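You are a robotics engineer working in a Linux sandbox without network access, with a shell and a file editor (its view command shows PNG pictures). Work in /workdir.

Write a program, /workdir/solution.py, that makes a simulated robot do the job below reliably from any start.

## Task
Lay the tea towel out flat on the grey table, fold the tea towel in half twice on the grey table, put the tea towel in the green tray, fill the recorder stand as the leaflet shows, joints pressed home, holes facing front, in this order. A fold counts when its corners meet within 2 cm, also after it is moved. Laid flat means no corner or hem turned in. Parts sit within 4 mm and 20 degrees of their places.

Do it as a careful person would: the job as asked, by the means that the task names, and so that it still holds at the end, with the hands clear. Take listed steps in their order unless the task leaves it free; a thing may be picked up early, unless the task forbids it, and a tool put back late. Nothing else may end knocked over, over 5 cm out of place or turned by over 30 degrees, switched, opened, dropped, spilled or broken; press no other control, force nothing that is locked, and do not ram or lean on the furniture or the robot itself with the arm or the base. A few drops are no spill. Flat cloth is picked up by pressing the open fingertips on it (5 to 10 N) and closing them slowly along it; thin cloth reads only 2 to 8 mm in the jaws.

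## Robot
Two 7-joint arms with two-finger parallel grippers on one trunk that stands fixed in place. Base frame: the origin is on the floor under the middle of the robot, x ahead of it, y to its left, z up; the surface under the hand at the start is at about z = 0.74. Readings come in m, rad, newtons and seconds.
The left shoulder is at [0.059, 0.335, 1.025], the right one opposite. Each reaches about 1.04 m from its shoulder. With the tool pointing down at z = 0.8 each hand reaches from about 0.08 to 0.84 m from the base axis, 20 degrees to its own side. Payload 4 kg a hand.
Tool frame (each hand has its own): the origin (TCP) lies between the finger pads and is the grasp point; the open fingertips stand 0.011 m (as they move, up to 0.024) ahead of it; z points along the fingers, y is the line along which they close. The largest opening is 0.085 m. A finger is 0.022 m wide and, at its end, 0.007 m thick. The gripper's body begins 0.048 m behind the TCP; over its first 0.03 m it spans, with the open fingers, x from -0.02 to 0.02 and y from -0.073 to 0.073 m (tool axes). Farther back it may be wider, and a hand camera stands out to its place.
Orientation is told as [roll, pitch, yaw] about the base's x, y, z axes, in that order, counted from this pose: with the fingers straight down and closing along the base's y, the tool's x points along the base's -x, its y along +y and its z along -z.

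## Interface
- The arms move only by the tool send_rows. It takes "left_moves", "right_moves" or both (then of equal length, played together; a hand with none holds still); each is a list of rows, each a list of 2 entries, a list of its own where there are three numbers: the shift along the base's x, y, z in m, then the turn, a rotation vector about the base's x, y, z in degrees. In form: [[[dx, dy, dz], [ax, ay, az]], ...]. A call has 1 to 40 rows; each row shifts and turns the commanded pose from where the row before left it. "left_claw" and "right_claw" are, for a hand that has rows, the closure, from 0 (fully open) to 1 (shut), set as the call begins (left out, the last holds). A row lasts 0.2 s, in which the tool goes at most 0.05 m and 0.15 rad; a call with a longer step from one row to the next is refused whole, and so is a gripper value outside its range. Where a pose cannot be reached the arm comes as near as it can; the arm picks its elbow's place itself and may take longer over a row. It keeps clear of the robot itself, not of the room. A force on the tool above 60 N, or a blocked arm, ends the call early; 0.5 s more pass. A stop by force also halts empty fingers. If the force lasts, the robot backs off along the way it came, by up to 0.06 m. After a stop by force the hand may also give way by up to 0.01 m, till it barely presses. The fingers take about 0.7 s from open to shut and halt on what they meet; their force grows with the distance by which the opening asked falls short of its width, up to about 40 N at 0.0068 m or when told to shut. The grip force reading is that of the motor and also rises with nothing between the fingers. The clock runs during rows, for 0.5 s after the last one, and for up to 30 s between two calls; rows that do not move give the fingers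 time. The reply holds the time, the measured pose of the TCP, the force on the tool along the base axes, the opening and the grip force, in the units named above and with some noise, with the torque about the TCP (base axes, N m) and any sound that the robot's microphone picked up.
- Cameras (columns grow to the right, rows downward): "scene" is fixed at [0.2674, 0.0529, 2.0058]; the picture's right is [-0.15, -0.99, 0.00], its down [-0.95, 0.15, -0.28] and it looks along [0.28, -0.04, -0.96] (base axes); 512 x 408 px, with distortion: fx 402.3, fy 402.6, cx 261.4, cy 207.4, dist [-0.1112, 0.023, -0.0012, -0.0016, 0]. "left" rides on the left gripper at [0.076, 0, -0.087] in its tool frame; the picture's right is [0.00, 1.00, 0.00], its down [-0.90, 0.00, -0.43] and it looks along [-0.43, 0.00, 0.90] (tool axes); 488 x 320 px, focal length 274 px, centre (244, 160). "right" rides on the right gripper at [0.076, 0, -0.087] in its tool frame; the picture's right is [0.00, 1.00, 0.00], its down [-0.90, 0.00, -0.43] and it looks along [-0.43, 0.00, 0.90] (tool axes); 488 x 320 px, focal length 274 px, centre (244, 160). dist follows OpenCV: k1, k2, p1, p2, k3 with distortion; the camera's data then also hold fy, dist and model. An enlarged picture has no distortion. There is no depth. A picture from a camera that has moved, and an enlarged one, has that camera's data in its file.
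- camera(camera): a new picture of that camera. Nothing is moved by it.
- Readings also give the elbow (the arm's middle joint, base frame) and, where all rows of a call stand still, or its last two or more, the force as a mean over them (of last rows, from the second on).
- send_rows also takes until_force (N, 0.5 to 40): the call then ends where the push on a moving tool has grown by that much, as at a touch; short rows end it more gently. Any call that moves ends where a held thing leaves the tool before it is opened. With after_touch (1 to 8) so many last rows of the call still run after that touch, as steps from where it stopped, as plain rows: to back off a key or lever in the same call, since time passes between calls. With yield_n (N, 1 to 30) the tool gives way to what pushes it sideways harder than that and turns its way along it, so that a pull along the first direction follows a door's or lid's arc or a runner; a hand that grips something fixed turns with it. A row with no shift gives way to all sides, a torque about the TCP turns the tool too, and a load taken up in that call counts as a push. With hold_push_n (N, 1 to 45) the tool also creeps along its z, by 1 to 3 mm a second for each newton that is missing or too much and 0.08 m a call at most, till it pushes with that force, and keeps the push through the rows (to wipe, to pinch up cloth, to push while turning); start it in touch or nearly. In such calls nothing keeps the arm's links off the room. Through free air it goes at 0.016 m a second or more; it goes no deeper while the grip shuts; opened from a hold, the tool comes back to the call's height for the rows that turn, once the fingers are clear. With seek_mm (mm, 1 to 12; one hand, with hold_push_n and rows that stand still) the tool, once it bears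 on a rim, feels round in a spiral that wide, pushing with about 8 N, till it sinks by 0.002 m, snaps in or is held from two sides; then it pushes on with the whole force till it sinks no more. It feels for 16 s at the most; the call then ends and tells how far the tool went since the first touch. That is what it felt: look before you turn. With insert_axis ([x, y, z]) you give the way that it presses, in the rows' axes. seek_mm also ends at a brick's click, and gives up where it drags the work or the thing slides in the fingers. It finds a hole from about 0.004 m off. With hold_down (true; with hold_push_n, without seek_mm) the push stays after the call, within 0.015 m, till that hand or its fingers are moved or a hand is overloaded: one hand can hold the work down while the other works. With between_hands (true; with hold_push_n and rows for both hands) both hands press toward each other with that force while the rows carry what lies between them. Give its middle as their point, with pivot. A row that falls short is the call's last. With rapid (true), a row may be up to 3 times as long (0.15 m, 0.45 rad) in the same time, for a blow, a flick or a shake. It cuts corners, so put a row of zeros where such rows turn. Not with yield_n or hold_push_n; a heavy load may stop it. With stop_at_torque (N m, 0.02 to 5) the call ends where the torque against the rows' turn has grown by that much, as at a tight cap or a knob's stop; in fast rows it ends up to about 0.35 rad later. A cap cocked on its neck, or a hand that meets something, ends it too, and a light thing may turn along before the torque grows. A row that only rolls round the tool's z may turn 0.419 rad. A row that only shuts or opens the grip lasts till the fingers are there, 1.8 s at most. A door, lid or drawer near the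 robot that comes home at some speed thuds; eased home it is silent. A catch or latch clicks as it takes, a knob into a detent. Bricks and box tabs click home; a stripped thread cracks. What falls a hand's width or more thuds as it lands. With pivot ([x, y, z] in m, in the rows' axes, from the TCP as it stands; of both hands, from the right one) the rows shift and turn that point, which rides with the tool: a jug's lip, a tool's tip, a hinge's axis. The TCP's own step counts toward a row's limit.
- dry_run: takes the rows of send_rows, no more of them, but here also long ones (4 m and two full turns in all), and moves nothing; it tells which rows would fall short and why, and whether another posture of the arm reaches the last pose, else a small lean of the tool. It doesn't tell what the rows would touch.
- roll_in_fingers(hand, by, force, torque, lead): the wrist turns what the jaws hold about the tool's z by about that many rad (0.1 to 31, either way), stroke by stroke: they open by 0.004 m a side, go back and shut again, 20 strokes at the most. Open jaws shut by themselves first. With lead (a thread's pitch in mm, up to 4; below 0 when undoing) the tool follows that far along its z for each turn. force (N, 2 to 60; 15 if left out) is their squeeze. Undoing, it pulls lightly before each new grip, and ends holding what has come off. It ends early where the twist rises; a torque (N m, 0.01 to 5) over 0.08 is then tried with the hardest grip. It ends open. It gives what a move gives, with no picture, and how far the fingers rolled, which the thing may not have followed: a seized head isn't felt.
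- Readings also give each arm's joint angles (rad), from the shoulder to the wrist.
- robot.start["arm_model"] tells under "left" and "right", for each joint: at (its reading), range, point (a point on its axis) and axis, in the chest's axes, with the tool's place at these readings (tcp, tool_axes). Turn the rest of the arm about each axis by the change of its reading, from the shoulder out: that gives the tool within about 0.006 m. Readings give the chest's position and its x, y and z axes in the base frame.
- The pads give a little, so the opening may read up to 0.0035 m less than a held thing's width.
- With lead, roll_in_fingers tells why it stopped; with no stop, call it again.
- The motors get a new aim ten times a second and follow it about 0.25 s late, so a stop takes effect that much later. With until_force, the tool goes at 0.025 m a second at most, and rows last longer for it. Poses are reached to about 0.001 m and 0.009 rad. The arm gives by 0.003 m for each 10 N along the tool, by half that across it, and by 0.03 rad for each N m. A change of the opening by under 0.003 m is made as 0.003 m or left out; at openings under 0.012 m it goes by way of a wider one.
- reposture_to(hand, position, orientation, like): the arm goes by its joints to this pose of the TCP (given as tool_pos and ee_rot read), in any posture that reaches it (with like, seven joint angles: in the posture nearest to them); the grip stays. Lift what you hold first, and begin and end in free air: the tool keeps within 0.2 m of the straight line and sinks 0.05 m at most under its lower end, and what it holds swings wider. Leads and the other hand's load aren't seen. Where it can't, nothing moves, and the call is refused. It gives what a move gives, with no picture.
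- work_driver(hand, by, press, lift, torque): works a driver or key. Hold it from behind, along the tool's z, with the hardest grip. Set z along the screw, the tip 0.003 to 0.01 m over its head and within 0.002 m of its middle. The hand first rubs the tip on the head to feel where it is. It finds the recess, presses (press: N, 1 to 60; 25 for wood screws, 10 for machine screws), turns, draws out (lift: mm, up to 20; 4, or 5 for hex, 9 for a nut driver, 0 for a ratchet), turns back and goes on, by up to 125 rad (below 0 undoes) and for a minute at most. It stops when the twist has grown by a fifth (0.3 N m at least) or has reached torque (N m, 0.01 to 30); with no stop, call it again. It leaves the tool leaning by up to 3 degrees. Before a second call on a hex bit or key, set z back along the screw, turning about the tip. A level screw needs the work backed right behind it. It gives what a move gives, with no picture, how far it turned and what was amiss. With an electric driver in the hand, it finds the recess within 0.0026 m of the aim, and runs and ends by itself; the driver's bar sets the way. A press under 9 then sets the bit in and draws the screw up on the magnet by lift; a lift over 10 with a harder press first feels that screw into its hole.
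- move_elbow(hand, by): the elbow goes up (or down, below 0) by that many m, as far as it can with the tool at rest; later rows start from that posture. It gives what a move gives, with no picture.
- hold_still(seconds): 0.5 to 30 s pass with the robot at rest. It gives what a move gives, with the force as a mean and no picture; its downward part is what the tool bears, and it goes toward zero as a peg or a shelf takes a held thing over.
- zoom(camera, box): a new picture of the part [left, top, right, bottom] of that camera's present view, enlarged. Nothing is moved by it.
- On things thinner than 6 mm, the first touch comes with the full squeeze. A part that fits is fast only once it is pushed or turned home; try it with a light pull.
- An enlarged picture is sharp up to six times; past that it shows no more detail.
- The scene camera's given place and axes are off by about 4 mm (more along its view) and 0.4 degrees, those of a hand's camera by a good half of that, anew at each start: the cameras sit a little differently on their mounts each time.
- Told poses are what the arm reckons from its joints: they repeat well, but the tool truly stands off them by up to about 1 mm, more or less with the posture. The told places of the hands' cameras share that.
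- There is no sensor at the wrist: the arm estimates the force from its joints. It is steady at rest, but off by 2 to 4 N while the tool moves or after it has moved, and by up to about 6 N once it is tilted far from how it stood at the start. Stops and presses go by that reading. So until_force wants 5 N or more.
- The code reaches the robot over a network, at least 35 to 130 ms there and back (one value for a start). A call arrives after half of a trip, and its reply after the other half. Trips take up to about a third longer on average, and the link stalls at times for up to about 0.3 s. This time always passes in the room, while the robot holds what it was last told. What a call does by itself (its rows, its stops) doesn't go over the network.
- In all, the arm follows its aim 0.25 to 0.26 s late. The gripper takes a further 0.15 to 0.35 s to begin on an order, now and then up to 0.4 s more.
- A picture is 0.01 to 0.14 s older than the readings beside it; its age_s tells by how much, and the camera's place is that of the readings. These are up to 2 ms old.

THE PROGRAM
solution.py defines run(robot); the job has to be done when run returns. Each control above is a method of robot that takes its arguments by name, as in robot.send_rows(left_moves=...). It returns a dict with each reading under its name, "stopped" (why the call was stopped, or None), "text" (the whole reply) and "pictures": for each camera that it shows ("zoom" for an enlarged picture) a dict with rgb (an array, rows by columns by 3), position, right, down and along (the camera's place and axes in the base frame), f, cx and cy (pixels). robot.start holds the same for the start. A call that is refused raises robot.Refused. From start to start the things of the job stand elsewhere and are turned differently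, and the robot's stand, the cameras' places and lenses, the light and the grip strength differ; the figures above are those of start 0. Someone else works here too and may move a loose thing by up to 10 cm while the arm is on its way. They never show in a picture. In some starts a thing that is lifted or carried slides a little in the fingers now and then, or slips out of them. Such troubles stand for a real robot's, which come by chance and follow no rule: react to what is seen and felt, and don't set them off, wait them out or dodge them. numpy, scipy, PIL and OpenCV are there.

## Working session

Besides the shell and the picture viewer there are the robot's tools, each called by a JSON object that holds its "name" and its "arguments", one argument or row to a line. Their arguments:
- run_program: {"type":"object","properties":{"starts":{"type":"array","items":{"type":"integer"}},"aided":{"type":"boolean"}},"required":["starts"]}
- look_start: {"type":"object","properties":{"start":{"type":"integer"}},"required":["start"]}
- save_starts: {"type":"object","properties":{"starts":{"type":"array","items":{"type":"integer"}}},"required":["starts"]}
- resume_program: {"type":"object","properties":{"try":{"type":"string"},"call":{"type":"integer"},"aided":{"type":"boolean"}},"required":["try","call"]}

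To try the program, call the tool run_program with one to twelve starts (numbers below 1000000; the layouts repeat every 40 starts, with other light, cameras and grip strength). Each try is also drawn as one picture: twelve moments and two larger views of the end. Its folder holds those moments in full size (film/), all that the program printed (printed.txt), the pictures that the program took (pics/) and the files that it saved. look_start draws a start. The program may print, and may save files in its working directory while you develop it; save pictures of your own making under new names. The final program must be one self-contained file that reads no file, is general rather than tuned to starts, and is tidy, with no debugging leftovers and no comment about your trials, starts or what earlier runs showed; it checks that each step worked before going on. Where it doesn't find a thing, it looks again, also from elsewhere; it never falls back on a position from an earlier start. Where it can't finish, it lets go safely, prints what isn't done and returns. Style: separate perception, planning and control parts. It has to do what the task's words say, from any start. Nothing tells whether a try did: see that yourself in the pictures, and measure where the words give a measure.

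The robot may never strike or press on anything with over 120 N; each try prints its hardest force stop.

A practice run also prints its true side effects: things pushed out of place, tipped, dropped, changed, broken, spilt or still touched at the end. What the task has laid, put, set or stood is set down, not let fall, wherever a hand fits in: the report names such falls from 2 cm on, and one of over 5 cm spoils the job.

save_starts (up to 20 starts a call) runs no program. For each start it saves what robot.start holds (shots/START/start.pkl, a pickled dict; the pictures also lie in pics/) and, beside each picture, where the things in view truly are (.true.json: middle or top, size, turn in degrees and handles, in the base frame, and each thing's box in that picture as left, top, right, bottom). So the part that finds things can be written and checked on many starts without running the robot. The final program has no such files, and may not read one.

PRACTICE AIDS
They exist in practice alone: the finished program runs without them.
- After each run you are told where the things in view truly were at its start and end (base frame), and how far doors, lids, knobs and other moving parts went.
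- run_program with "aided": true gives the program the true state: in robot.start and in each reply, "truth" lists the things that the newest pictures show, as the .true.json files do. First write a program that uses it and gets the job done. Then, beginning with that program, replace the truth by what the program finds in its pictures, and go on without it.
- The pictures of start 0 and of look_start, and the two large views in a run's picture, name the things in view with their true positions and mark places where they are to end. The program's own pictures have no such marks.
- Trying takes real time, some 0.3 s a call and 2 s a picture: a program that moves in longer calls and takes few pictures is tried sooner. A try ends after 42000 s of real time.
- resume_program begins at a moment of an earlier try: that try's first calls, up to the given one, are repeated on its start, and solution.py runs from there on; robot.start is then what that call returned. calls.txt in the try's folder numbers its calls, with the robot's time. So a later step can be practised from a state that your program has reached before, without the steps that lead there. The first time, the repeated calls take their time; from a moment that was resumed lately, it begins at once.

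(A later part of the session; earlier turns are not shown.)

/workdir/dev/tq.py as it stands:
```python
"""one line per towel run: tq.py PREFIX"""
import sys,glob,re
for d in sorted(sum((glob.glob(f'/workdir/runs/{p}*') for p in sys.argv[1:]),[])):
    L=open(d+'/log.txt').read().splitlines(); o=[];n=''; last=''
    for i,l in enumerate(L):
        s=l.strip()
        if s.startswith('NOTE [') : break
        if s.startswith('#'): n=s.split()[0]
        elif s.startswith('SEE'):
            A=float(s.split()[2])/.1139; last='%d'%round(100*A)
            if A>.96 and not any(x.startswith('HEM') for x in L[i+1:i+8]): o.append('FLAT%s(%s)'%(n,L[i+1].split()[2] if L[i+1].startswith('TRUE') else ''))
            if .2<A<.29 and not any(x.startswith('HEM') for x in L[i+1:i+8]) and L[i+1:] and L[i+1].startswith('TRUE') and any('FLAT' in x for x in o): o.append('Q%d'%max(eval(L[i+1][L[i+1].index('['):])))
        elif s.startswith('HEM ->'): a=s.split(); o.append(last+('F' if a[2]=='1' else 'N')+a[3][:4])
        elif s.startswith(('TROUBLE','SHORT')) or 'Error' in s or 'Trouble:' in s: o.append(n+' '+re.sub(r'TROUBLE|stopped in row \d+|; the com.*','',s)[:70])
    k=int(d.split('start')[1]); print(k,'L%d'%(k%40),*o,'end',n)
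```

{"name": "run_program", "arguments": {
  "starts": [105,106,107,108,109,111,113,115,116,118,119,56],
  "aided": true
}}

```text
start 105: the program ran to its end; ended at 616 s after 283 calls; force stops 0; side effects: none; picture: runs/099_start105/film.png
truly, at the start (base frame, m): tea towel middle [0.573, 0.159, 0.758], its own corners [[0.469, 0.091, 0.741], [0.55, 0.147, 0.741], [0.727, 0.188, 0.741], [0.507, 0.22, 0.741]], 30% lying open; towel tray top [0.467, 0.432, 0.744], turned -72.0 degrees; recorder stand middle [0.536, -0.023, 0.765], turned -61.0 degrees; cleaning rod middle [0.618, -0.34, 0.855], turned -96.0 degrees; cream foot joint middle [0.431, -0.258, 0.781], turned -96.0 degrees; red foot joint middle [0.36, -0.319, 0.781], turned -96.0 degrees; blue foot joint middle [0.367, -0.251, 0.781], turned -96.0 degrees; cream middle joint middle [0.487, -0.332, 0.835], turned -96.0 degrees; cream head joint middle [0.558, -0.271, 0.811], turned -96.0 degrees; red middle joint middle [0.551, -0.339, 0.835], turned -96.0 degrees; red head joint middle [0.494, -0.264, 0.811], turned -96.0 degrees; blue middle joint middle [0.622, -0.278, 0.835], turned -96.0 degrees; blue head joint middle [0.424, -0.325, 0.811], turned -96.0 degrees; drying board middle [0.491, -0.298, 0.759], turned -96.0 degrees; leaflet middle [0.821, -0.22, 0.873], turned -84.0 degrees; green tray middle [0.467, 0.432, 0.755], turned -72.0 degrees
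truly, at the end (base frame, m): tea towel middle [0.456, 0.438, 0.748], its own corners [[0.35, 0.487, 0.745], [0.363, 0.48, 0.748], [0.346, 0.475, 0.75], [0.349, 0.481, 0.745]], 26% lying open; grey table top [0.568, 0.114, 0.74], turned -84.0 degrees; towel tray top [0.465, 0.43, 0.744], turned -73.0 degrees; recorder stand middle [0.536, -0.023, 0.765], turned -61.0 degrees; cleaning rod middle [0.618, -0.34, 0.855], turned -96.0 degrees; cream foot joint middle [0.431, -0.258, 0.781], turned -96.0 degrees; red foot joint middle [0.36, -0.319, 0.781], turned -96.0 degrees; blue foot joint middle [0.367, -0.251, 0.781], turned -96.0 degrees; cream middle joint middle [0.487, -0.332, 0.835], turned -96.0 degrees; cream head joint middle [0.558, -0.271, 0.811], turned -96.0 degrees; red middle joint middle [0.551, -0.339, 0.835], turned -96.0 degrees; red head joint middle [0.494, -0.264, 0.811], turned -96.0 degrees; blue middle joint middle [0.622, -0.278, 0.835], turned -96.0 degrees; blue head joint middle [0.424, -0.325, 0.811], turned -96.0 degrees; green tray middle [0.465, 0.43, 0.755], turned -73.0 degrees; drying board middle [0.491, -0.298, 0.759], turned -96.0 degrees

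start 106: the program ran to its end; ended at 526 s after 238 calls; force stops 0; side effects: none; picture: runs/099_start106/film.png
truly, at the start (base frame, m): tea towel middle [0.594, -0.059, 0.758], its own corners [[0.498, -0.119, 0.75], [0.563, -0.065, 0.741], [0.744, -0.102, 0.752], [0.569, 0.063, 0.741]], 27% lying open; grey table top [0.648, -0.029, 0.74], turned -93.0 degrees; towel tray top [0.622, 0.302, 0.744], turned -73.0 degrees; recorder stand middle [0.564, -0.237, 0.765], turned -66.0 degrees; cleaning rod middle [0.613, -0.478, 0.855], turned -97.0 degrees; cream foot joint middle [0.427, -0.393, 0.781], turned -97.0 degrees; red foot joint middle [0.34, -0.468, 0.781], turned -101.0 degrees; blue foot joint middle [0.352, -0.366, 0.781], turned 40.0 degrees; cream middle joint middle [0.482, -0.468, 0.835], turned -97.0 degrees; cream head joint middle [0.554, -0.408, 0.811], turned -97.0 degrees; red middle joint middle [0.546, -0.476, 0.835], turned -97.0 degrees; red head joint middle [0.491, -0.401, 0.811], turned -97.0 degrees; blue middle joint middle [0.618, -0.416, 0.835], turned -97.0 degrees; blue head joint middle [0.419, -0.46, 0.811], turned -97.0 degrees; drying board middle [0.487, -0.434, 0.759], turned -97.0 degrees; green tray middle [0.622, 0.302, 0.755], turned -73.0 degrees
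truly, at the end (base frame, m): tea towel middle [0.611, 0.308, 0.748], its own corners [[0.501, 0.339, 0.746], [0.496, 0.334, 0.745], [0.498, 0.334, 0.75], [0.501, 0.337, 0.745]], 27% lying open; grey table top [0.648, -0.029, 0.74], turned -93.0 degrees; towel tray top [0.623, 0.3, 0.744], turned -73.0 degrees; recorder stand middle [0.564, -0.237, 0.765], turned -66.0 degrees; cleaning rod middle [0.613, -0.478, 0.855], turned -97.0 degrees; cream foot joint middle [0.427, -0.393, 0.781], turned -97.0 degrees; red foot joint middle [0.34, -0.468, 0.781], turned -101.0 degrees; blue foot joint middle [0.352, -0.366, 0.781], turned 40.0 degrees; cream middle joint middle [0.482, -0.468, 0.835], turned -97.0 degrees; cream head joint middle [0.554, -0.408, 0.811], turned -97.0 degrees; red middle joint middle [0.546, -0.476, 0.835], turned -97.0 degrees; red head joint middle [0.491, -0.401, 0.811], turned -97.0 degrees; blue middle joint middle [0.618, -0.416, 0.835], turned -97.0 degrees; blue head joint middle [0.419, -0.46, 0.811], turned -97.0 degrees; green tray middle [0.623, 0.3, 0.755], turned -73.0 degrees; drying board middle [0.487, -0.434, 0.759], turned -97.0 degrees

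start 107: the program ran to its end; ended at 621 s after 282 calls; force stops 0; side effects: none; picture: runs/099_start107/film.png
truly, at the start (base frame, m): tea towel middle [0.597, 0.019, 0.754], its own corners [[0.463, 0.029, 0.741], [0.566, 0.014, 0.741], [0.761, -0.032, 0.741], [0.592, 0.138, 0.741]], 32% lying open; grey table top [0.583, 0.001, 0.74], turned -96.0 degrees; towel tray top [0.62, 0.377, 0.744], turned -71.0 degrees; recorder stand middle [0.512, -0.255, 0.765], turned -95.0 degrees; cleaning rod middle [0.55, -0.403, 0.855], turned -87.0 degrees; cream foot joint middle [0.352, -0.353, 0.781], turned -87.0 degrees; red foot joint middle [0.292, -0.425, 0.781], turned -87.0 degrees; blue foot joint middle [0.29, -0.377, 0.781], turned 8.0 degrees; cream middle joint middle [0.42, -0.417, 0.835], turned -87.0 degrees; cream head joint middle [0.48, -0.346, 0.811], turned -87.0 degrees; red middle joint middle [0.484, -0.413, 0.835], turned -87.0 degrees; red head joint middle [0.416, -0.349, 0.811], turned -87.0 degrees; blue middle joint middle [0.544, -0.342, 0.835], turned -87.0 degrees; blue head joint middle [0.356, -0.421, 0.811], turned -87.0 degrees; drying board middle [0.418, -0.383, 0.759], turned -87.0 degrees; leaflet middle [0.756, -0.375, 0.873], turned -96.0 degrees
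truly, at the end (base frame, m): tea towel middle [0.346, 0.193, 0.743], its own corners [[0.27, 0.273, 0.73], [0.27, 0.283, 0.733], [0.267, 0.277, 0.733], [0.272, 0.268, 0.728]], 25% lying open; grey table top [0.583, 0.001, 0.74], turned -96.0 degrees; towel tray top [0.621, 0.376, 0.744], turned -71.0 degrees; recorder stand middle [0.512, -0.255, 0.765], turned -95.0 degrees; cleaning rod middle [0.55, -0.403, 0.855], turned -87.0 degrees; cream foot joint middle [0.352, -0.353, 0.781], turned -87.0 degrees; red foot joint middle [0.292, -0.425, 0.781], turned -87.0 degrees; blue foot joint middle [0.29, -0.377, 0.781], turned 8.0 degrees; cream middle joint middle [0.42, -0.417, 0.835], turned -87.0 degrees; cream head joint middle [0.48, -0.346, 0.811], turned -87.0 degrees; red middle joint middle [0.484, -0.413, 0.835], turned -87.0 degrees; red head joint middle [0.416, -0.349, 0.811], turned -87.0 degrees; blue middle joint middle [0.544, -0.342, 0.835], turned -87.0 degrees; blue head joint middle [0.356, -0.421, 0.811], turned -87.0 degrees; drying board middle [0.418, -0.383, 0.759], turned -87.0 degrees; green tray middle [0.621, 0.376, 0.755], turned -71.0 degrees

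start 108: the program ran to its end; ended at 1276 s after 581 calls; force stops 0; side effects: none; picture: runs/099_start108/film.png
truly, at the start (base frame, m): tea towel middle [0.574, 0.069, 0.756], its own corners [[0.44, 0.043, 0.741], [0.543, 0.059, 0.741], [0.746, 0.05, 0.761], [0.536, 0.198, 0.741]], 33% lying open; grey table top [0.677, 0.065, 0.74], turned -86.0 degrees; towel tray top [0.616, 0.463, 0.744], turned -96.0 degrees; recorder stand middle [0.531, -0.13, 0.765], turned -81.0 degrees; cleaning rod middle [0.709, -0.373, 0.855], turned -100.0 degrees; cream foot joint middle [0.527, -0.28, 0.781], turned -100.0 degrees; red foot joint middle [0.453, -0.337, 0.781], turned -100.0 degrees; blue foot joint middle [0.48, -0.256, 0.781], turned 165.0 degrees; cream middle joint middle [0.579, -0.358, 0.835], turned -100.0 degrees; cream head joint middle [0.653, -0.302, 0.811], turned -100.0 degrees; red middle joint middle [0.642, -0.369, 0.835], turned -100.0 degrees; red head joint middle [0.59, -0.291, 0.811], turned -100.0 degrees; blue middle joint middle [0.716, -0.312, 0.835], turned -100.0 degrees; blue head joint middle [0.516, -0.348, 0.811], turned -100.0 degrees; drying board middle [0.585, -0.325, 0.759], turned -100.0 degrees; green tray middle [0.616, 0.463, 0.755], turned -96.0 degrees
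truly, at the end (base frame, m): tea towel middle [0.61, 0.476, 0.748], its own corners [[0.522, 0.55, 0.749], [0.517, 0.547, 0.749], [0.513, 0.539, 0.753], [0.521, 0.55, 0.747]], 26% lying open; grey table top [0.677, 0.065, 0.74], turned -86.0 degrees; towel tray top [0.615, 0.461, 0.744], turned -96.0 degrees; recorder stand middle [0.531, -0.13, 0.765], turned -81.0 degrees; cleaning rod middle [0.709, -0.373, 0.855], turned -100.0 degrees; cream foot joint middle [0.527, -0.28, 0.781], turned -100.0 degrees; red foot joint middle [0.453, -0.337, 0.781], turned -100.0 degrees; blue foot joint middle [0.48, -0.256, 0.781], turned 165.0 degrees; cream middle joint middle [0.579, -0.358, 0.835], turned -100.0 degrees; cream head joint middle [0.653, -0.302, 0.811], turned -100.0 degrees; red middle joint middle [0.642, -0.369, 0.835], turned -100.0 degrees; red head joint middle [0.59, -0.291, 0.811], turned -100.0 degrees; blue middle joint middle [0.716, -0.312, 0.835], turned -100.0 degrees; blue head joint middle [0.516, -0.348, 0.811], turned -100.0 degrees; green tray middle [0.615, 0.461, 0.755], turned -96.0 degrees; drying board middle [0.585, -0.325, 0.759], turned -100.0 degrees

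start 109: the program ran to its end; ended at 529 s after 241 calls; force stops 0; side effects: none; picture: runs/099_start109/film.png
truly, at the start (base frame, m): tea towel middle [0.66, 0.038, 0.756], its own corners [[0.544, 0.014, 0.781], [0.626, 0.038, 0.741], [0.81, -0.045, 0.756], [0.673, 0.183, 0.742]], 33% lying open; grey table top [0.632, 0.046, 0.74], turned -93.0 degrees; towel tray top [0.545, 0.413, 0.744], turned -89.0 degrees; recorder stand middle [0.588, -0.085, 0.765], turned -95.0 degrees; cleaning rod middle [0.658, -0.298, 0.855], turned -100.0 degrees; cream foot joint middle [0.478, -0.203, 0.781], turned -100.0 degrees; red foot joint middle [0.402, -0.258, 0.781], turned -100.0 degrees; blue foot joint middle [0.415, -0.191, 0.781], turned -100.0 degrees; cream middle joint middle [0.528, -0.281, 0.835], turned -100.0 degrees; cream head joint middle [0.604, -0.226, 0.811], turned -100.0 degrees; red middle joint middle [0.591, -0.293, 0.835], turned -100.0 degrees; red head joint middle [0.541, -0.214, 0.811], turned -100.0 degrees; blue middle joint middle [0.666, -0.237, 0.835], turned -100.0 degrees; blue head joint middle [0.438, -0.253, 0.766], turned -115.0 degrees; drying board middle [0.534, -0.248, 0.759], turned -100.0 degrees; leaflet middle [0.826, -0.326, 0.873], turned -93.0 degrees
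truly, at the end (base frame, m): tea towel middle [0.537, 0.428, 0.748], its own corners [[0.437, 0.492, 0.746], [0.442, 0.492, 0.748], [0.439, 0.485, 0.751], [0.438, 0.485, 0.745]], 27% lying open; grey table top [0.632, 0.046, 0.74], turned -93.0 degrees; towel tray top [0.545, 0.412, 0.744], turned -89.0 degrees; recorder stand middle [0.588, -0.085, 0.765], turned -95.0 degrees; cleaning rod middle [0.658, -0.298, 0.855], turned -100.0 degrees; cream foot joint middle [0.478, -0.203, 0.781], turned -100.0 degrees; red foot joint middle [0.402, -0.258, 0.781], turned -100.0 degrees; blue foot joint middle [0.415, -0.191, 0.781], turned -100.0 degrees; cream middle joint middle [0.528, -0.281, 0.835], turned -100.0 degrees; cream head joint middle [0.604, -0.226, 0.811], turned -100.0 degrees; red middle joint middle [0.591, -0.293, 0.835], turned -100.0 degrees; red head joint middle [0.541, -0.214, 0.811], turned -100.0 degrees; blue middle joint middle [0.666, -0.237, 0.835], turned -100.0 degrees; blue head joint middle [0.438, -0.253, 0.766], turned -115.0 degrees; green tray middle [0.545, 0.412, 0.755], turned -89.0 degrees; drying board middle [0.534, -0.248, 0.759], turned -100.0 degrees

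start 111: the program ran to its end; ended at 503 s after 233 calls; force stops 0; side effects: none; picture: runs/099_start111/film.png
truly, at the start (base frame, m): tea towel middle [0.535, -0.052, 0.756], its own corners [[0.415, -0.1, 0.777], [0.504, -0.057, 0.741], [0.709, -0.054, 0.741], [0.49, 0.089, 0.741]], 33% lying open; grey table top [0.626, -0.085, 0.74], turned -91.0 degrees; towel tray top [0.65, 0.268, 0.744], turned -68.0 degrees; recorder stand middle [0.49, -0.316, 0.765], turned -99.0 degrees; cleaning rod middle [0.605, -0.534, 0.855], turned -99.0 degrees; cream foot joint middle [0.422, -0.443, 0.781], turned -99.0 degrees; red foot joint middle [0.348, -0.5, 0.781], turned -99.0 degrees; blue foot joint middle [0.375, -0.421, 0.781], turned -121.0 degrees; cream middle joint middle [0.474, -0.52, 0.835], turned -99.0 degrees; cream head joint middle [0.548, -0.462, 0.811], turned -99.0 degrees; red middle joint middle [0.538, -0.53, 0.835], turned -99.0 degrees; red head joint middle [0.485, -0.453, 0.811], turned -99.0 degrees; blue middle joint middle [0.611, -0.472, 0.835], turned -99.0 degrees; blue head joint middle [0.411, -0.51, 0.811], turned -99.0 degrees; drying board middle [0.48, -0.486, 0.759], turned -99.0 degrees; leaflet middle [0.812, -0.378, 0.873], turned -98.0 degrees
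truly, at the end (base frame, m): tea towel middle [0.635, 0.273, 0.747], its own corners [[0.525, 0.317, 0.746], [0.526, 0.317, 0.749], [0.526, 0.312, 0.75], [0.531, 0.312, 0.745]], 27% lying open; grey table top [0.626, -0.085, 0.74], turned -91.0 degrees; towel tray top [0.65, 0.268, 0.744], turned -68.0 degrees; recorder stand middle [0.49, -0.316, 0.765], turned -99.0 degrees; cleaning rod middle [0.605, -0.534, 0.855], turned -99.0 degrees; cream foot joint middle [0.422, -0.443, 0.781], turned -99.0 degrees; red foot joint middle [0.348, -0.5, 0.781], turned -99.0 degrees; blue foot joint middle [0.375, -0.421, 0.781], turned -121.0 degrees; cream middle joint middle [0.474, -0.52, 0.835], turned -99.0 degrees; cream head joint middle [0.548, -0.462, 0.811], turned -99.0 degrees; red middle joint middle [0.538, -0.53, 0.835], turned -99.0 degrees; red head joint middle [0.485, -0.453, 0.811], turned -99.0 degrees; blue middle joint middle [0.611, -0.472, 0.835], turned -99.0 degrees; blue head joint middle [0.411, -0.51, 0.811], turned -99.0 degrees; green tray middle [0.65, 0.268, 0.755], turned -68.0 degrees; drying board middle [0.48, -0.486, 0.759], turned -99.0 degrees

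start 113: the program ran to its end; ended at 515 s after 235 calls; force stops 0; side effects: none; picture: runs/099_start113/film.png
truly, at the start (base frame, m): tea towel middle [0.567, 0.181, 0.755], its own corners [[0.454, 0.128, 0.778], [0.523, 0.179, 0.741], [0.749, 0.155, 0.758], [0.54, 0.319, 0.741]], 35% lying open; grey table top [0.59, 0.133, 0.74], turned -87.0 degrees; towel tray top [0.55, 0.487, 0.744], turned -71.0 degrees; recorder stand middle [0.456, -0.064, 0.765], turned -62.0 degrees; cleaning rod middle [0.62, -0.268, 0.855], turned -73.0 degrees; cream foot joint middle [0.415, -0.266, 0.781], turned -73.0 degrees; red foot joint middle [0.374, -0.35, 0.781], turned -73.0 degrees; blue foot joint middle [0.354, -0.285, 0.781], turned -73.0 degrees; cream middle joint middle [0.497, -0.312, 0.835], turned -73.0 degrees; cream head joint middle [0.538, -0.228, 0.811], turned -73.0 degrees; red middle joint middle [0.558, -0.293, 0.835], turned -73.0 degrees; red head joint middle [0.477, -0.247, 0.811], turned -73.0 degrees; blue middle joint middle [0.599, -0.209, 0.835], turned -73.0 degrees; blue head joint middle [0.435, -0.331, 0.811], turned -73.0 degrees; drying board middle [0.487, -0.28, 0.759], turned -73.0 degrees; leaflet middle [0.77, -0.192, 0.873], turned -87.0 degrees
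truly, at the end (base frame, m): tea towel middle [0.54, 0.5, 0.747], its own corners [[0.425, 0.524, 0.746], [0.426, 0.524, 0.748], [0.427, 0.523, 0.75], [0.429, 0.521, 0.745]], 26% lying open; grey table top [0.59, 0.133, 0.74], turned -87.0 degrees; towel tray top [0.552, 0.487, 0.744], turned -71.0 degrees; recorder stand middle [0.456, -0.064, 0.765], turned -62.0 degrees; cleaning rod middle [0.62, -0.268, 0.855], turned -73.0 degrees; cream foot joint middle [0.415, -0.266, 0.781], turned -73.0 degrees; red foot joint middle [0.374, -0.35, 0.781], turned -73.0 degrees; blue foot joint middle [0.354, -0.285, 0.781], turned -73.0 degrees; cream middle joint middle [0.497, -0.312, 0.835], turned -73.0 degrees; cream head joint middle [0.538, -0.228, 0.811], turned -73.0 degrees; red middle joint middle [0.558, -0.293, 0.835], turned -73.0 degrees; red head joint middle [0.477, -0.247, 0.811], turned -73.0 degrees; blue middle joint middle [0.599, -0.209, 0.835], turned -73.0 degrees; blue head joint middle [0.435, -0.331, 0.811], turned -73.0 degrees; green tray middle [0.552, 0.487, 0.755], turned -71.0 degrees; drying board middle [0.487, -0.28, 0.759], turned -73.0 degrees

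start 115: the program ran to its end; ended at 614 s after 279 calls; force stops 0; side effects: none; picture: runs/099_start115/film.png
truly, at the start (base frame, m): tea towel middle [0.619, -0.065, 0.758], its own corners [[0.492, -0.058, 0.741], [0.583, -0.065, 0.741], [0.761, -0.095, 0.741], [0.565, 0.038, 0.741]], 28% lying open; grey table top [0.716, -0.125, 0.74], turned -94.0 degrees; towel tray top [0.702, 0.23, 0.744], turned -87.0 degrees; recorder stand middle [0.579, -0.269, 0.765], turned -106.0 degrees; cleaning rod middle [0.722, -0.556, 0.855], turned -118.0 degrees; cream foot joint middle [0.596, -0.402, 0.781], turned 147.0 degrees; red foot joint middle [0.49, -0.441, 0.781], turned -118.0 degrees; blue foot joint middle [0.54, -0.37, 0.781], turned 173.0 degrees; cream middle joint middle [0.604, -0.501, 0.835], turned -118.0 degrees; cream head joint middle [0.692, -0.47, 0.811], turned -118.0 degrees; red middle joint middle [0.66, -0.531, 0.835], turned -118.0 degrees; red head joint middle [0.635, -0.441, 0.811], turned -118.0 degrees; blue middle joint middle [0.749, -0.5, 0.835], turned -118.0 degrees; blue head joint middle [0.547, -0.471, 0.811], turned -118.0 degrees; drying board middle [0.62, -0.471, 0.759], turned -118.0 degrees; green tray middle [0.702, 0.23, 0.755], turned -87.0 degrees
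truly, at the end (base frame, m): tea towel middle [0.694, 0.236, 0.747], its own corners [[0.6, 0.307, 0.746], [0.597, 0.303, 0.747], [0.594, 0.296, 0.751], [0.601, 0.301, 0.745]], 26% lying open; grey table top [0.716, -0.125, 0.74], turned -94.0 degrees; towel tray top [0.703, 0.23, 0.744], turned -87.0 degrees; recorder stand middle [0.579, -0.269, 0.765], turned -106.0 degrees; cleaning rod middle [0.722, -0.556, 0.855], turned -118.0 degrees; cream foot joint middle [0.596, -0.402, 0.781], turned 147.0 degrees; red foot joint middle [0.49, -0.441, 0.781], turned -118.0 degrees; blue foot joint middle [0.54, -0.37, 0.781], turned 173.0 degrees; cream middle joint middle [0.604, -0.501, 0.835], turned -118.0 degrees; cream head joint middle [0.692, -0.47, 0.811], turned -118.0 degrees; red middle joint middle [0.66, -0.531, 0.835], turned -118.0 degrees; red head joint middle [0.635, -0.441, 0.811], turned -118.0 degrees; blue middle joint middle [0.749, -0.5, 0.835], turned -118.0 degrees; blue head joint middle [0.547, -0.471, 0.811], turned -118.0 degrees; green tray middle [0.703, 0.23, 0.755], turned -87.0 degrees; drying board middle [0.62, -0.471, 0.759], turned -118.0 degrees

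start 116: the program ran to its end; ended at 535 s after 233 calls; force stops 0; side effects: none; picture: runs/099_start116/film.png
truly, at the start (base frame, m): tea towel middle [0.486, 0.074, 0.757], its own corners [[0.389, 0.022, 0.755], [0.453, 0.073, 0.741], [0.649, 0.028, 0.761], [0.46, 0.206, 0.741]], 30% lying open; grey table top [0.593, 0.044, 0.74], turned -87.0 degrees; towel tray top [0.473, 0.345, 0.744], turned -96.0 degrees; recorder stand middle [0.474, -0.141, 0.765], turned -117.0 degrees; cleaning rod middle [0.668, -0.444, 0.855], turned -99.0 degrees; cream foot joint middle [0.485, -0.354, 0.781], turned -98.0 degrees; red foot joint middle [0.431, -0.485, 0.754], turned 161.0 degrees; blue foot joint middle [0.422, -0.345, 0.781], turned -98.0 degrees; cream middle joint middle [0.538, -0.431, 0.835], turned -98.0 degrees; cream head joint middle [0.611, -0.373, 0.811], turned -98.0 degrees; red middle joint middle [0.601, -0.44, 0.835], turned -98.0 degrees; red head joint middle [0.548, -0.364, 0.811], turned -98.0 degrees; blue middle joint middle [0.675, -0.383, 0.835], turned -98.0 degrees; blue head joint middle [0.475, -0.422, 0.811], turned -98.0 degrees; drying board middle [0.543, -0.397, 0.759], turned -98.0 degrees; leaflet middle [0.825, -0.277, 0.873], turned -88.0 degrees
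truly, at the end (base frame, m): tea towel middle [0.468, 0.36, 0.747], its own corners [[0.376, 0.435, 0.746], [0.378, 0.436, 0.747], [0.372, 0.423, 0.755], [0.375, 0.428, 0.745]], 26% lying open; grey table top [0.593, 0.044, 0.74], turned -87.0 degrees; towel tray top [0.473, 0.345, 0.744], turned -96.0 degrees; recorder stand middle [0.474, -0.141, 0.765], turned -117.0 degrees; cleaning rod middle [0.668, -0.444, 0.855], turned -99.0 degrees; cream foot joint middle [0.485, -0.354, 0.781], turned -98.0 degrees; red foot joint middle [0.431, -0.485, 0.754], turned 161.0 degrees; blue foot joint middle [0.422, -0.345, 0.781], turned -98.0 degrees; cream middle joint middle [0.538, -0.431, 0.835], turned -98.0 degrees; cream head joint middle [0.611, -0.373, 0.811], turned -98.0 degrees; red middle joint middle [0.601, -0.44, 0.835], turned -98.0 degrees; red head joint middle [0.548, -0.364, 0.811], turned -98.0 degrees; blue middle joint middle [0.675, -0.383, 0.835], turned -98.0 degrees; blue head joint middle [0.475, -0.422, 0.811], turned -98.0 degrees; green tray middle [0.473, 0.345, 0.755], turned -96.0 degrees; drying board middle [0.543, -0.397, 0.759], turned -98.0 degrees

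start 118: the program ran to its end; ended at 772 s after 359 calls; force stops 0; side effects: none; picture: runs/099_start118/film.png
truly, at the start (base frame, m): tea towel middle [0.609, 0.118, 0.757], its own corners [[0.52, 0.039, 0.754], [0.549, 0.106, 0.741], [0.795, 0.153, 0.767], [0.587, 0.249, 0.741]], 32% lying open; grey table top [0.677, 0.056, 0.74], turned -86.0 degrees; towel tray top [0.632, 0.442, 0.744], turned -84.0 degrees; recorder stand middle [0.586, -0.153, 0.765], turned -90.0 degrees; cleaning rod middle [0.707, -0.348, 0.855], turned -84.0 degrees; cream foot joint middle [0.507, -0.306, 0.781], turned -84.0 degrees; red foot joint middle [0.433, -0.393, 0.781], turned 110.0 degrees; blue foot joint middle [0.443, -0.312, 0.781], turned -84.0 degrees; cream middle joint middle [0.577, -0.367, 0.835], turned -84.0 degrees; cream head joint middle [0.634, -0.293, 0.811], turned -84.0 degrees; red middle joint middle [0.641, -0.361, 0.835], turned -84.0 degrees; red head joint middle [0.571, -0.299, 0.811], turned -84.0 degrees; blue middle joint middle [0.698, -0.287, 0.835], turned -84.0 degrees; blue head joint middle [0.514, -0.373, 0.811], turned -84.0 degrees; drying board middle [0.574, -0.333, 0.759], turned -84.0 degrees; leaflet middle [0.875, -0.265, 0.873], turned -96.0 degrees
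truly, at the end (base frame, m): tea towel middle [0.626, 0.451, 0.748], its own corners [[0.52, 0.502, 0.749], [0.523, 0.503, 0.75], [0.519, 0.496, 0.75], [0.518, 0.493, 0.745]], 27% lying open; grey table top [0.677, 0.056, 0.74], turned -86.0 degrees; towel tray top [0.633, 0.442, 0.744], turned -83.0 degrees; recorder stand middle [0.586, -0.153, 0.765], turned -90.0 degrees; cleaning rod middle [0.707, -0.348, 0.855], turned -84.0 degrees; cream foot joint middle [0.507, -0.306, 0.781], turned -84.0 degrees; red foot joint middle [0.433, -0.393, 0.781], turned 110.0 degrees; blue foot joint middle [0.443, -0.312, 0.781], turned -84.0 degrees; cream middle joint middle [0.577, -0.367, 0.835], turned -84.0 degrees; cream head joint middle [0.634, -0.293, 0.811], turned -84.0 degrees; red middle joint middle [0.641, -0.361, 0.835], turned -84.0 degrees; red head joint middle [0.571, -0.299, 0.811], turned -84.0 degrees; blue middle joint middle [0.698, -0.287, 0.835], turned -84.0 degrees; blue head joint middle [0.514, -0.373, 0.811], turned -84.0 degrees; green tray middle [0.633, 0.442, 0.755], turned -83.0 degrees; drying board middle [0.574, -0.333, 0.759], turned -84.0 degrees

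start 119: the program ran to its end; ended at 668 s after 305 calls; force stops 0; side effects: none; picture: runs/099_start119/film.png
truly, at the start (base frame, m): tea towel middle [0.641, 0.069, 0.759], its own corners [[0.533, 0.03, 0.747], [0.609, 0.078, 0.741], [0.795, 0.03, 0.741], [0.612, 0.181, 0.741]], 27% lying open; grey table top [0.662, 0.056, 0.74], turned -87.0 degrees; towel tray top [0.603, 0.361, 0.744], turned -100.0 degrees; recorder stand middle [0.57, -0.14, 0.765], turned -62.0 degrees; cleaning rod middle [0.743, -0.367, 0.855], turned -89.0 degrees; cream foot joint middle [0.531, -0.32, 0.781], turned 139.0 degrees; red foot joint middle [0.485, -0.377, 0.781], turned -89.0 degrees; blue foot joint middle [0.484, -0.309, 0.781], turned -89.0 degrees; cream middle joint middle [0.613, -0.375, 0.835], turned -89.0 degrees; cream head joint middle [0.676, -0.306, 0.811], turned -89.0 degrees; red middle joint middle [0.677, -0.374, 0.835], turned -89.0 degrees; red head joint middle [0.586, -0.309, 0.764], turned 153.0 degrees; blue middle joint middle [0.74, -0.305, 0.835], turned -89.0 degrees; blue head joint middle [0.549, -0.376, 0.811], turned -89.0 degrees; drying board middle [0.612, -0.341, 0.759], turned -89.0 degrees; green tray middle [0.603, 0.361, 0.755], turned -100.0 degrees
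truly, at the end (base frame, m): tea towel middle [0.597, 0.376, 0.748], its own corners [[0.516, 0.462, 0.746], [0.515, 0.459, 0.748], [0.515, 0.453, 0.75], [0.515, 0.456, 0.745]], 27% lying open; grey table top [0.662, 0.056, 0.74], turned -87.0 degrees; towel tray top [0.605, 0.359, 0.744], turned -100.0 degrees; recorder stand middle [0.57, -0.14, 0.765], turned -62.0 degrees; cleaning rod middle [0.743, -0.367, 0.855], turned -89.0 degrees; cream foot joint middle [0.531, -0.32, 0.781], turned 139.0 degrees; red foot joint middle [0.485, -0.377, 0.781], turned -89.0 degrees; blue foot joint middle [0.484, -0.309, 0.781], turned -89.0 degrees; cream middle joint middle [0.613, -0.375, 0.835], turned -89.0 degrees; cream head joint middle [0.676, -0.306, 0.811], turned -89.0 degrees; red middle joint middle [0.677, -0.374, 0.835], turned -89.0 degrees; red head joint middle [0.586, -0.309, 0.764], turned 153.0 degrees; blue middle joint middle [0.74, -0.305, 0.835], turned -89.0 degrees; blue head joint middle [0.549, -0.376, 0.811], turned -89.0 degrees; green tray middle [0.605, 0.359, 0.755], turned -100.0 degrees; drying board middle [0.612, -0.341, 0.759], turned -89.0 degrees

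start 56: the program ran to its end; ended at 575 s after 262 calls; force stops 0; side effects: none; picture: runs/099_start56/film.png
truly, at the start (base frame, m): tea towel middle [0.596, 0.024, 0.756], its own corners [[0.516, -0.066, 0.748], [0.569, 0.002, 0.741], [0.757, 0.087, 0.768], [0.518, 0.136, 0.741]], 33% lying open; grey table top [0.617, 0.004, 0.74], turned -85.0 degrees; towel tray top [0.483, 0.375, 0.744], turned -95.0 degrees; recorder stand middle [0.561, -0.207, 0.765], turned -64.0 degrees; cleaning rod middle [0.709, -0.485, 0.855], turned -100.0 degrees; cream foot joint middle [0.528, -0.39, 0.781], turned -100.0 degrees; red foot joint middle [0.453, -0.446, 0.781], turned -100.0 degrees; blue foot joint middle [0.464, -0.379, 0.781], turned -100.0 degrees; cream middle joint middle [0.579, -0.469, 0.835], turned -100.0 degrees; cream head joint middle [0.654, -0.413, 0.811], turned -100.0 degrees; red middle joint middle [0.642, -0.48, 0.835], turned -100.0 degrees; red head joint middle [0.591, -0.402, 0.811], turned -100.0 degrees; blue middle joint middle [0.717, -0.424, 0.835], turned -100.0 degrees; blue head joint middle [0.516, -0.457, 0.811], turned -100.0 degrees; drying board middle [0.585, -0.435, 0.759], turned -100.0 degrees; green tray middle [0.483, 0.375, 0.755], turned -95.0 degrees
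truly, at the end (base frame, m): tea towel middle [0.474, 0.395, 0.747], its own corners [[0.38, 0.46, 0.747], [0.38, 0.463, 0.748], [0.377, 0.456, 0.75], [0.381, 0.46, 0.745]], 26% lying open; grey table top [0.617, 0.004, 0.74], turned -85.0 degrees; towel tray top [0.482, 0.375, 0.744], turned -95.0 degrees; recorder stand middle [0.561, -0.207, 0.765], turned -64.0 degrees; cleaning rod middle [0.709, -0.485, 0.855], turned -100.0 degrees; cream foot joint middle [0.528, -0.39, 0.781], turned -100.0 degrees; red foot joint middle [0.453, -0.446, 0.781], turned -100.0 degrees; blue foot joint middle [0.464, -0.379, 0.781], turned -100.0 degrees; cream middle joint middle [0.579, -0.469, 0.835], turned -100.0 degrees; cream head joint middle [0.654, -0.413, 0.811], turned -100.0 degrees; red middle joint middle [0.642, -0.48, 0.835], turned -100.0 degrees; red head joint middle [0.591, -0.402, 0.811], turned -100.0 degrees; blue middle joint middle [0.717, -0.424, 0.835], turned -100.0 degrees; blue head joint middle [0.516, -0.457, 0.811], turned -100.0 degrees; green tray middle [0.482, 0.375, 0.755], turned -95.0 degrees; drying board middle [0.585, -0.435, 0.759], turned -100.0 degrees
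```

```bash
cd /workdir && wc -l src/*.py && python dev/tq.py 099 && cp -r src dev/src_ctx19a
```

```text
    90 src/00_head.py
   132 src/10_picture.py
   176 src/20_scene.py
   195 src/30_towel.py
   261 src/40_parts.py
   272 src/50_reach.py
    52 src/55_scene.py
   435 src/60_cloth.py
   173 src/65_grasps.py
   133 src/70_arms.py
    62 src/75_survey.py
   508 src/80_towel.py
   361 src/90_recorder.py
    25 src/99_run.py
  2875 total
105 L25 29Fstra 35Flaid 73Fdraw 74Ndraw 93Nlaid FLAT#137(0.99) Q21 Q25 Q26 Q19 Q18 end #282
106 L26 26Fshif 37Fstra 41Flaid 96Fdraw FLAT#102(0.98) FLAT#112(0.99) Q12 Q15 Q9 Q7 end #237
107 L27 31Fstra 35Flaid 79Fdraw 88Nleft 90Flaid FLAT#130(0.97) 99NiroR FLAT#142(0.97) 99FiroR FLAT#151(0.97) FLAT#161(0.98) Q7 Q14 #265  the crease could not be taken end #281
108 L28 32Fstra 39Flaid 73Fdraw 96Nleft 96Ndraw 97Nlaid 97Nleft 95Fdraw 94Ftowe 95Flaid 82Fdraw 101Ndraw FLAT#242(1.0) 101FiroL FLAT#249(1.0) 101FiroL 101Nlaid 97Nleft 95Fdraw 94Ftowe 93Flaid 79Fdraw 100Ndraw FLAT#373(1.0) 100FiroL FLAT#380(1.0) 100NiroL FLAT#387(1.0) 100FiroL 100Nlaid FLAT#424(0.97) 98FiroL FLAT#433(1.0) FLAT#442(1.0) FLAT#451(1.0) Q12 Q11 Q16 Q15 end #580
109 L29 32Fshif 34Fstra 36Flaid 92Fdraw FLAT#101(1.0) 100FiroL FLAT#108(1.0) FLAT#118(1.0) Q8 Q14 Q10 Q9 end #240
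111 L31 32Fstra 42Flaid 99Fdraw FLAT#90(0.99) FLAT#100(0.99) Q7 Q11 Q13 Q9 Q8 end #232
113 L33 33Fstra 35Flaid 94Fdraw FLAT#98(1.0) FLAT#107(1.0) Q5 Q13 Q5 Q6 end #234
115 L35 27Fstra 35Flaid 81Fdraw 86Ndraw 95Nlaid FLAT#133(0.97) 100NiroL FLAT#142(0.97) FLAT#152(0.99) Q9 Q14 Q13 Q15 Q12 end #278
116 L36 30Fstra 38Flaid 101Fdraw FLAT#91(0.99) 101NiroR FLAT#100(0.99) 101FiroR FLAT#109(0.99) Q10 Q12 Q16 Q15 end #232
118 L38 32Fstra 34Flaid 68Fdraw 79Nleft 79Nrigh 68Flaid 82Fdraw 86Ndraw 92Nlaid FLAT#205(0.98) 99NiroL FLAT#212(0.98) FLAT#221(1.0) Q7 Q11 Q11 Q12 end #358
119 L39 25Fstra 26Flaid 67Fdraw 79Nleft 80Nrigh 81Ftowe 86Flaid 87Fdraw FLAT#168(0.98) FLAT#177(0.99) Q6 Q13 Q9 Q9 end #304
56 L16 33Fstra 35Flaid 80Fdraw 89Nleft 89Nrigh 97Ndraw FLAT#130(0.98) 98NiroL FLAT#137(0.98) Q5 Q10 Q7 Q8 end #261
```

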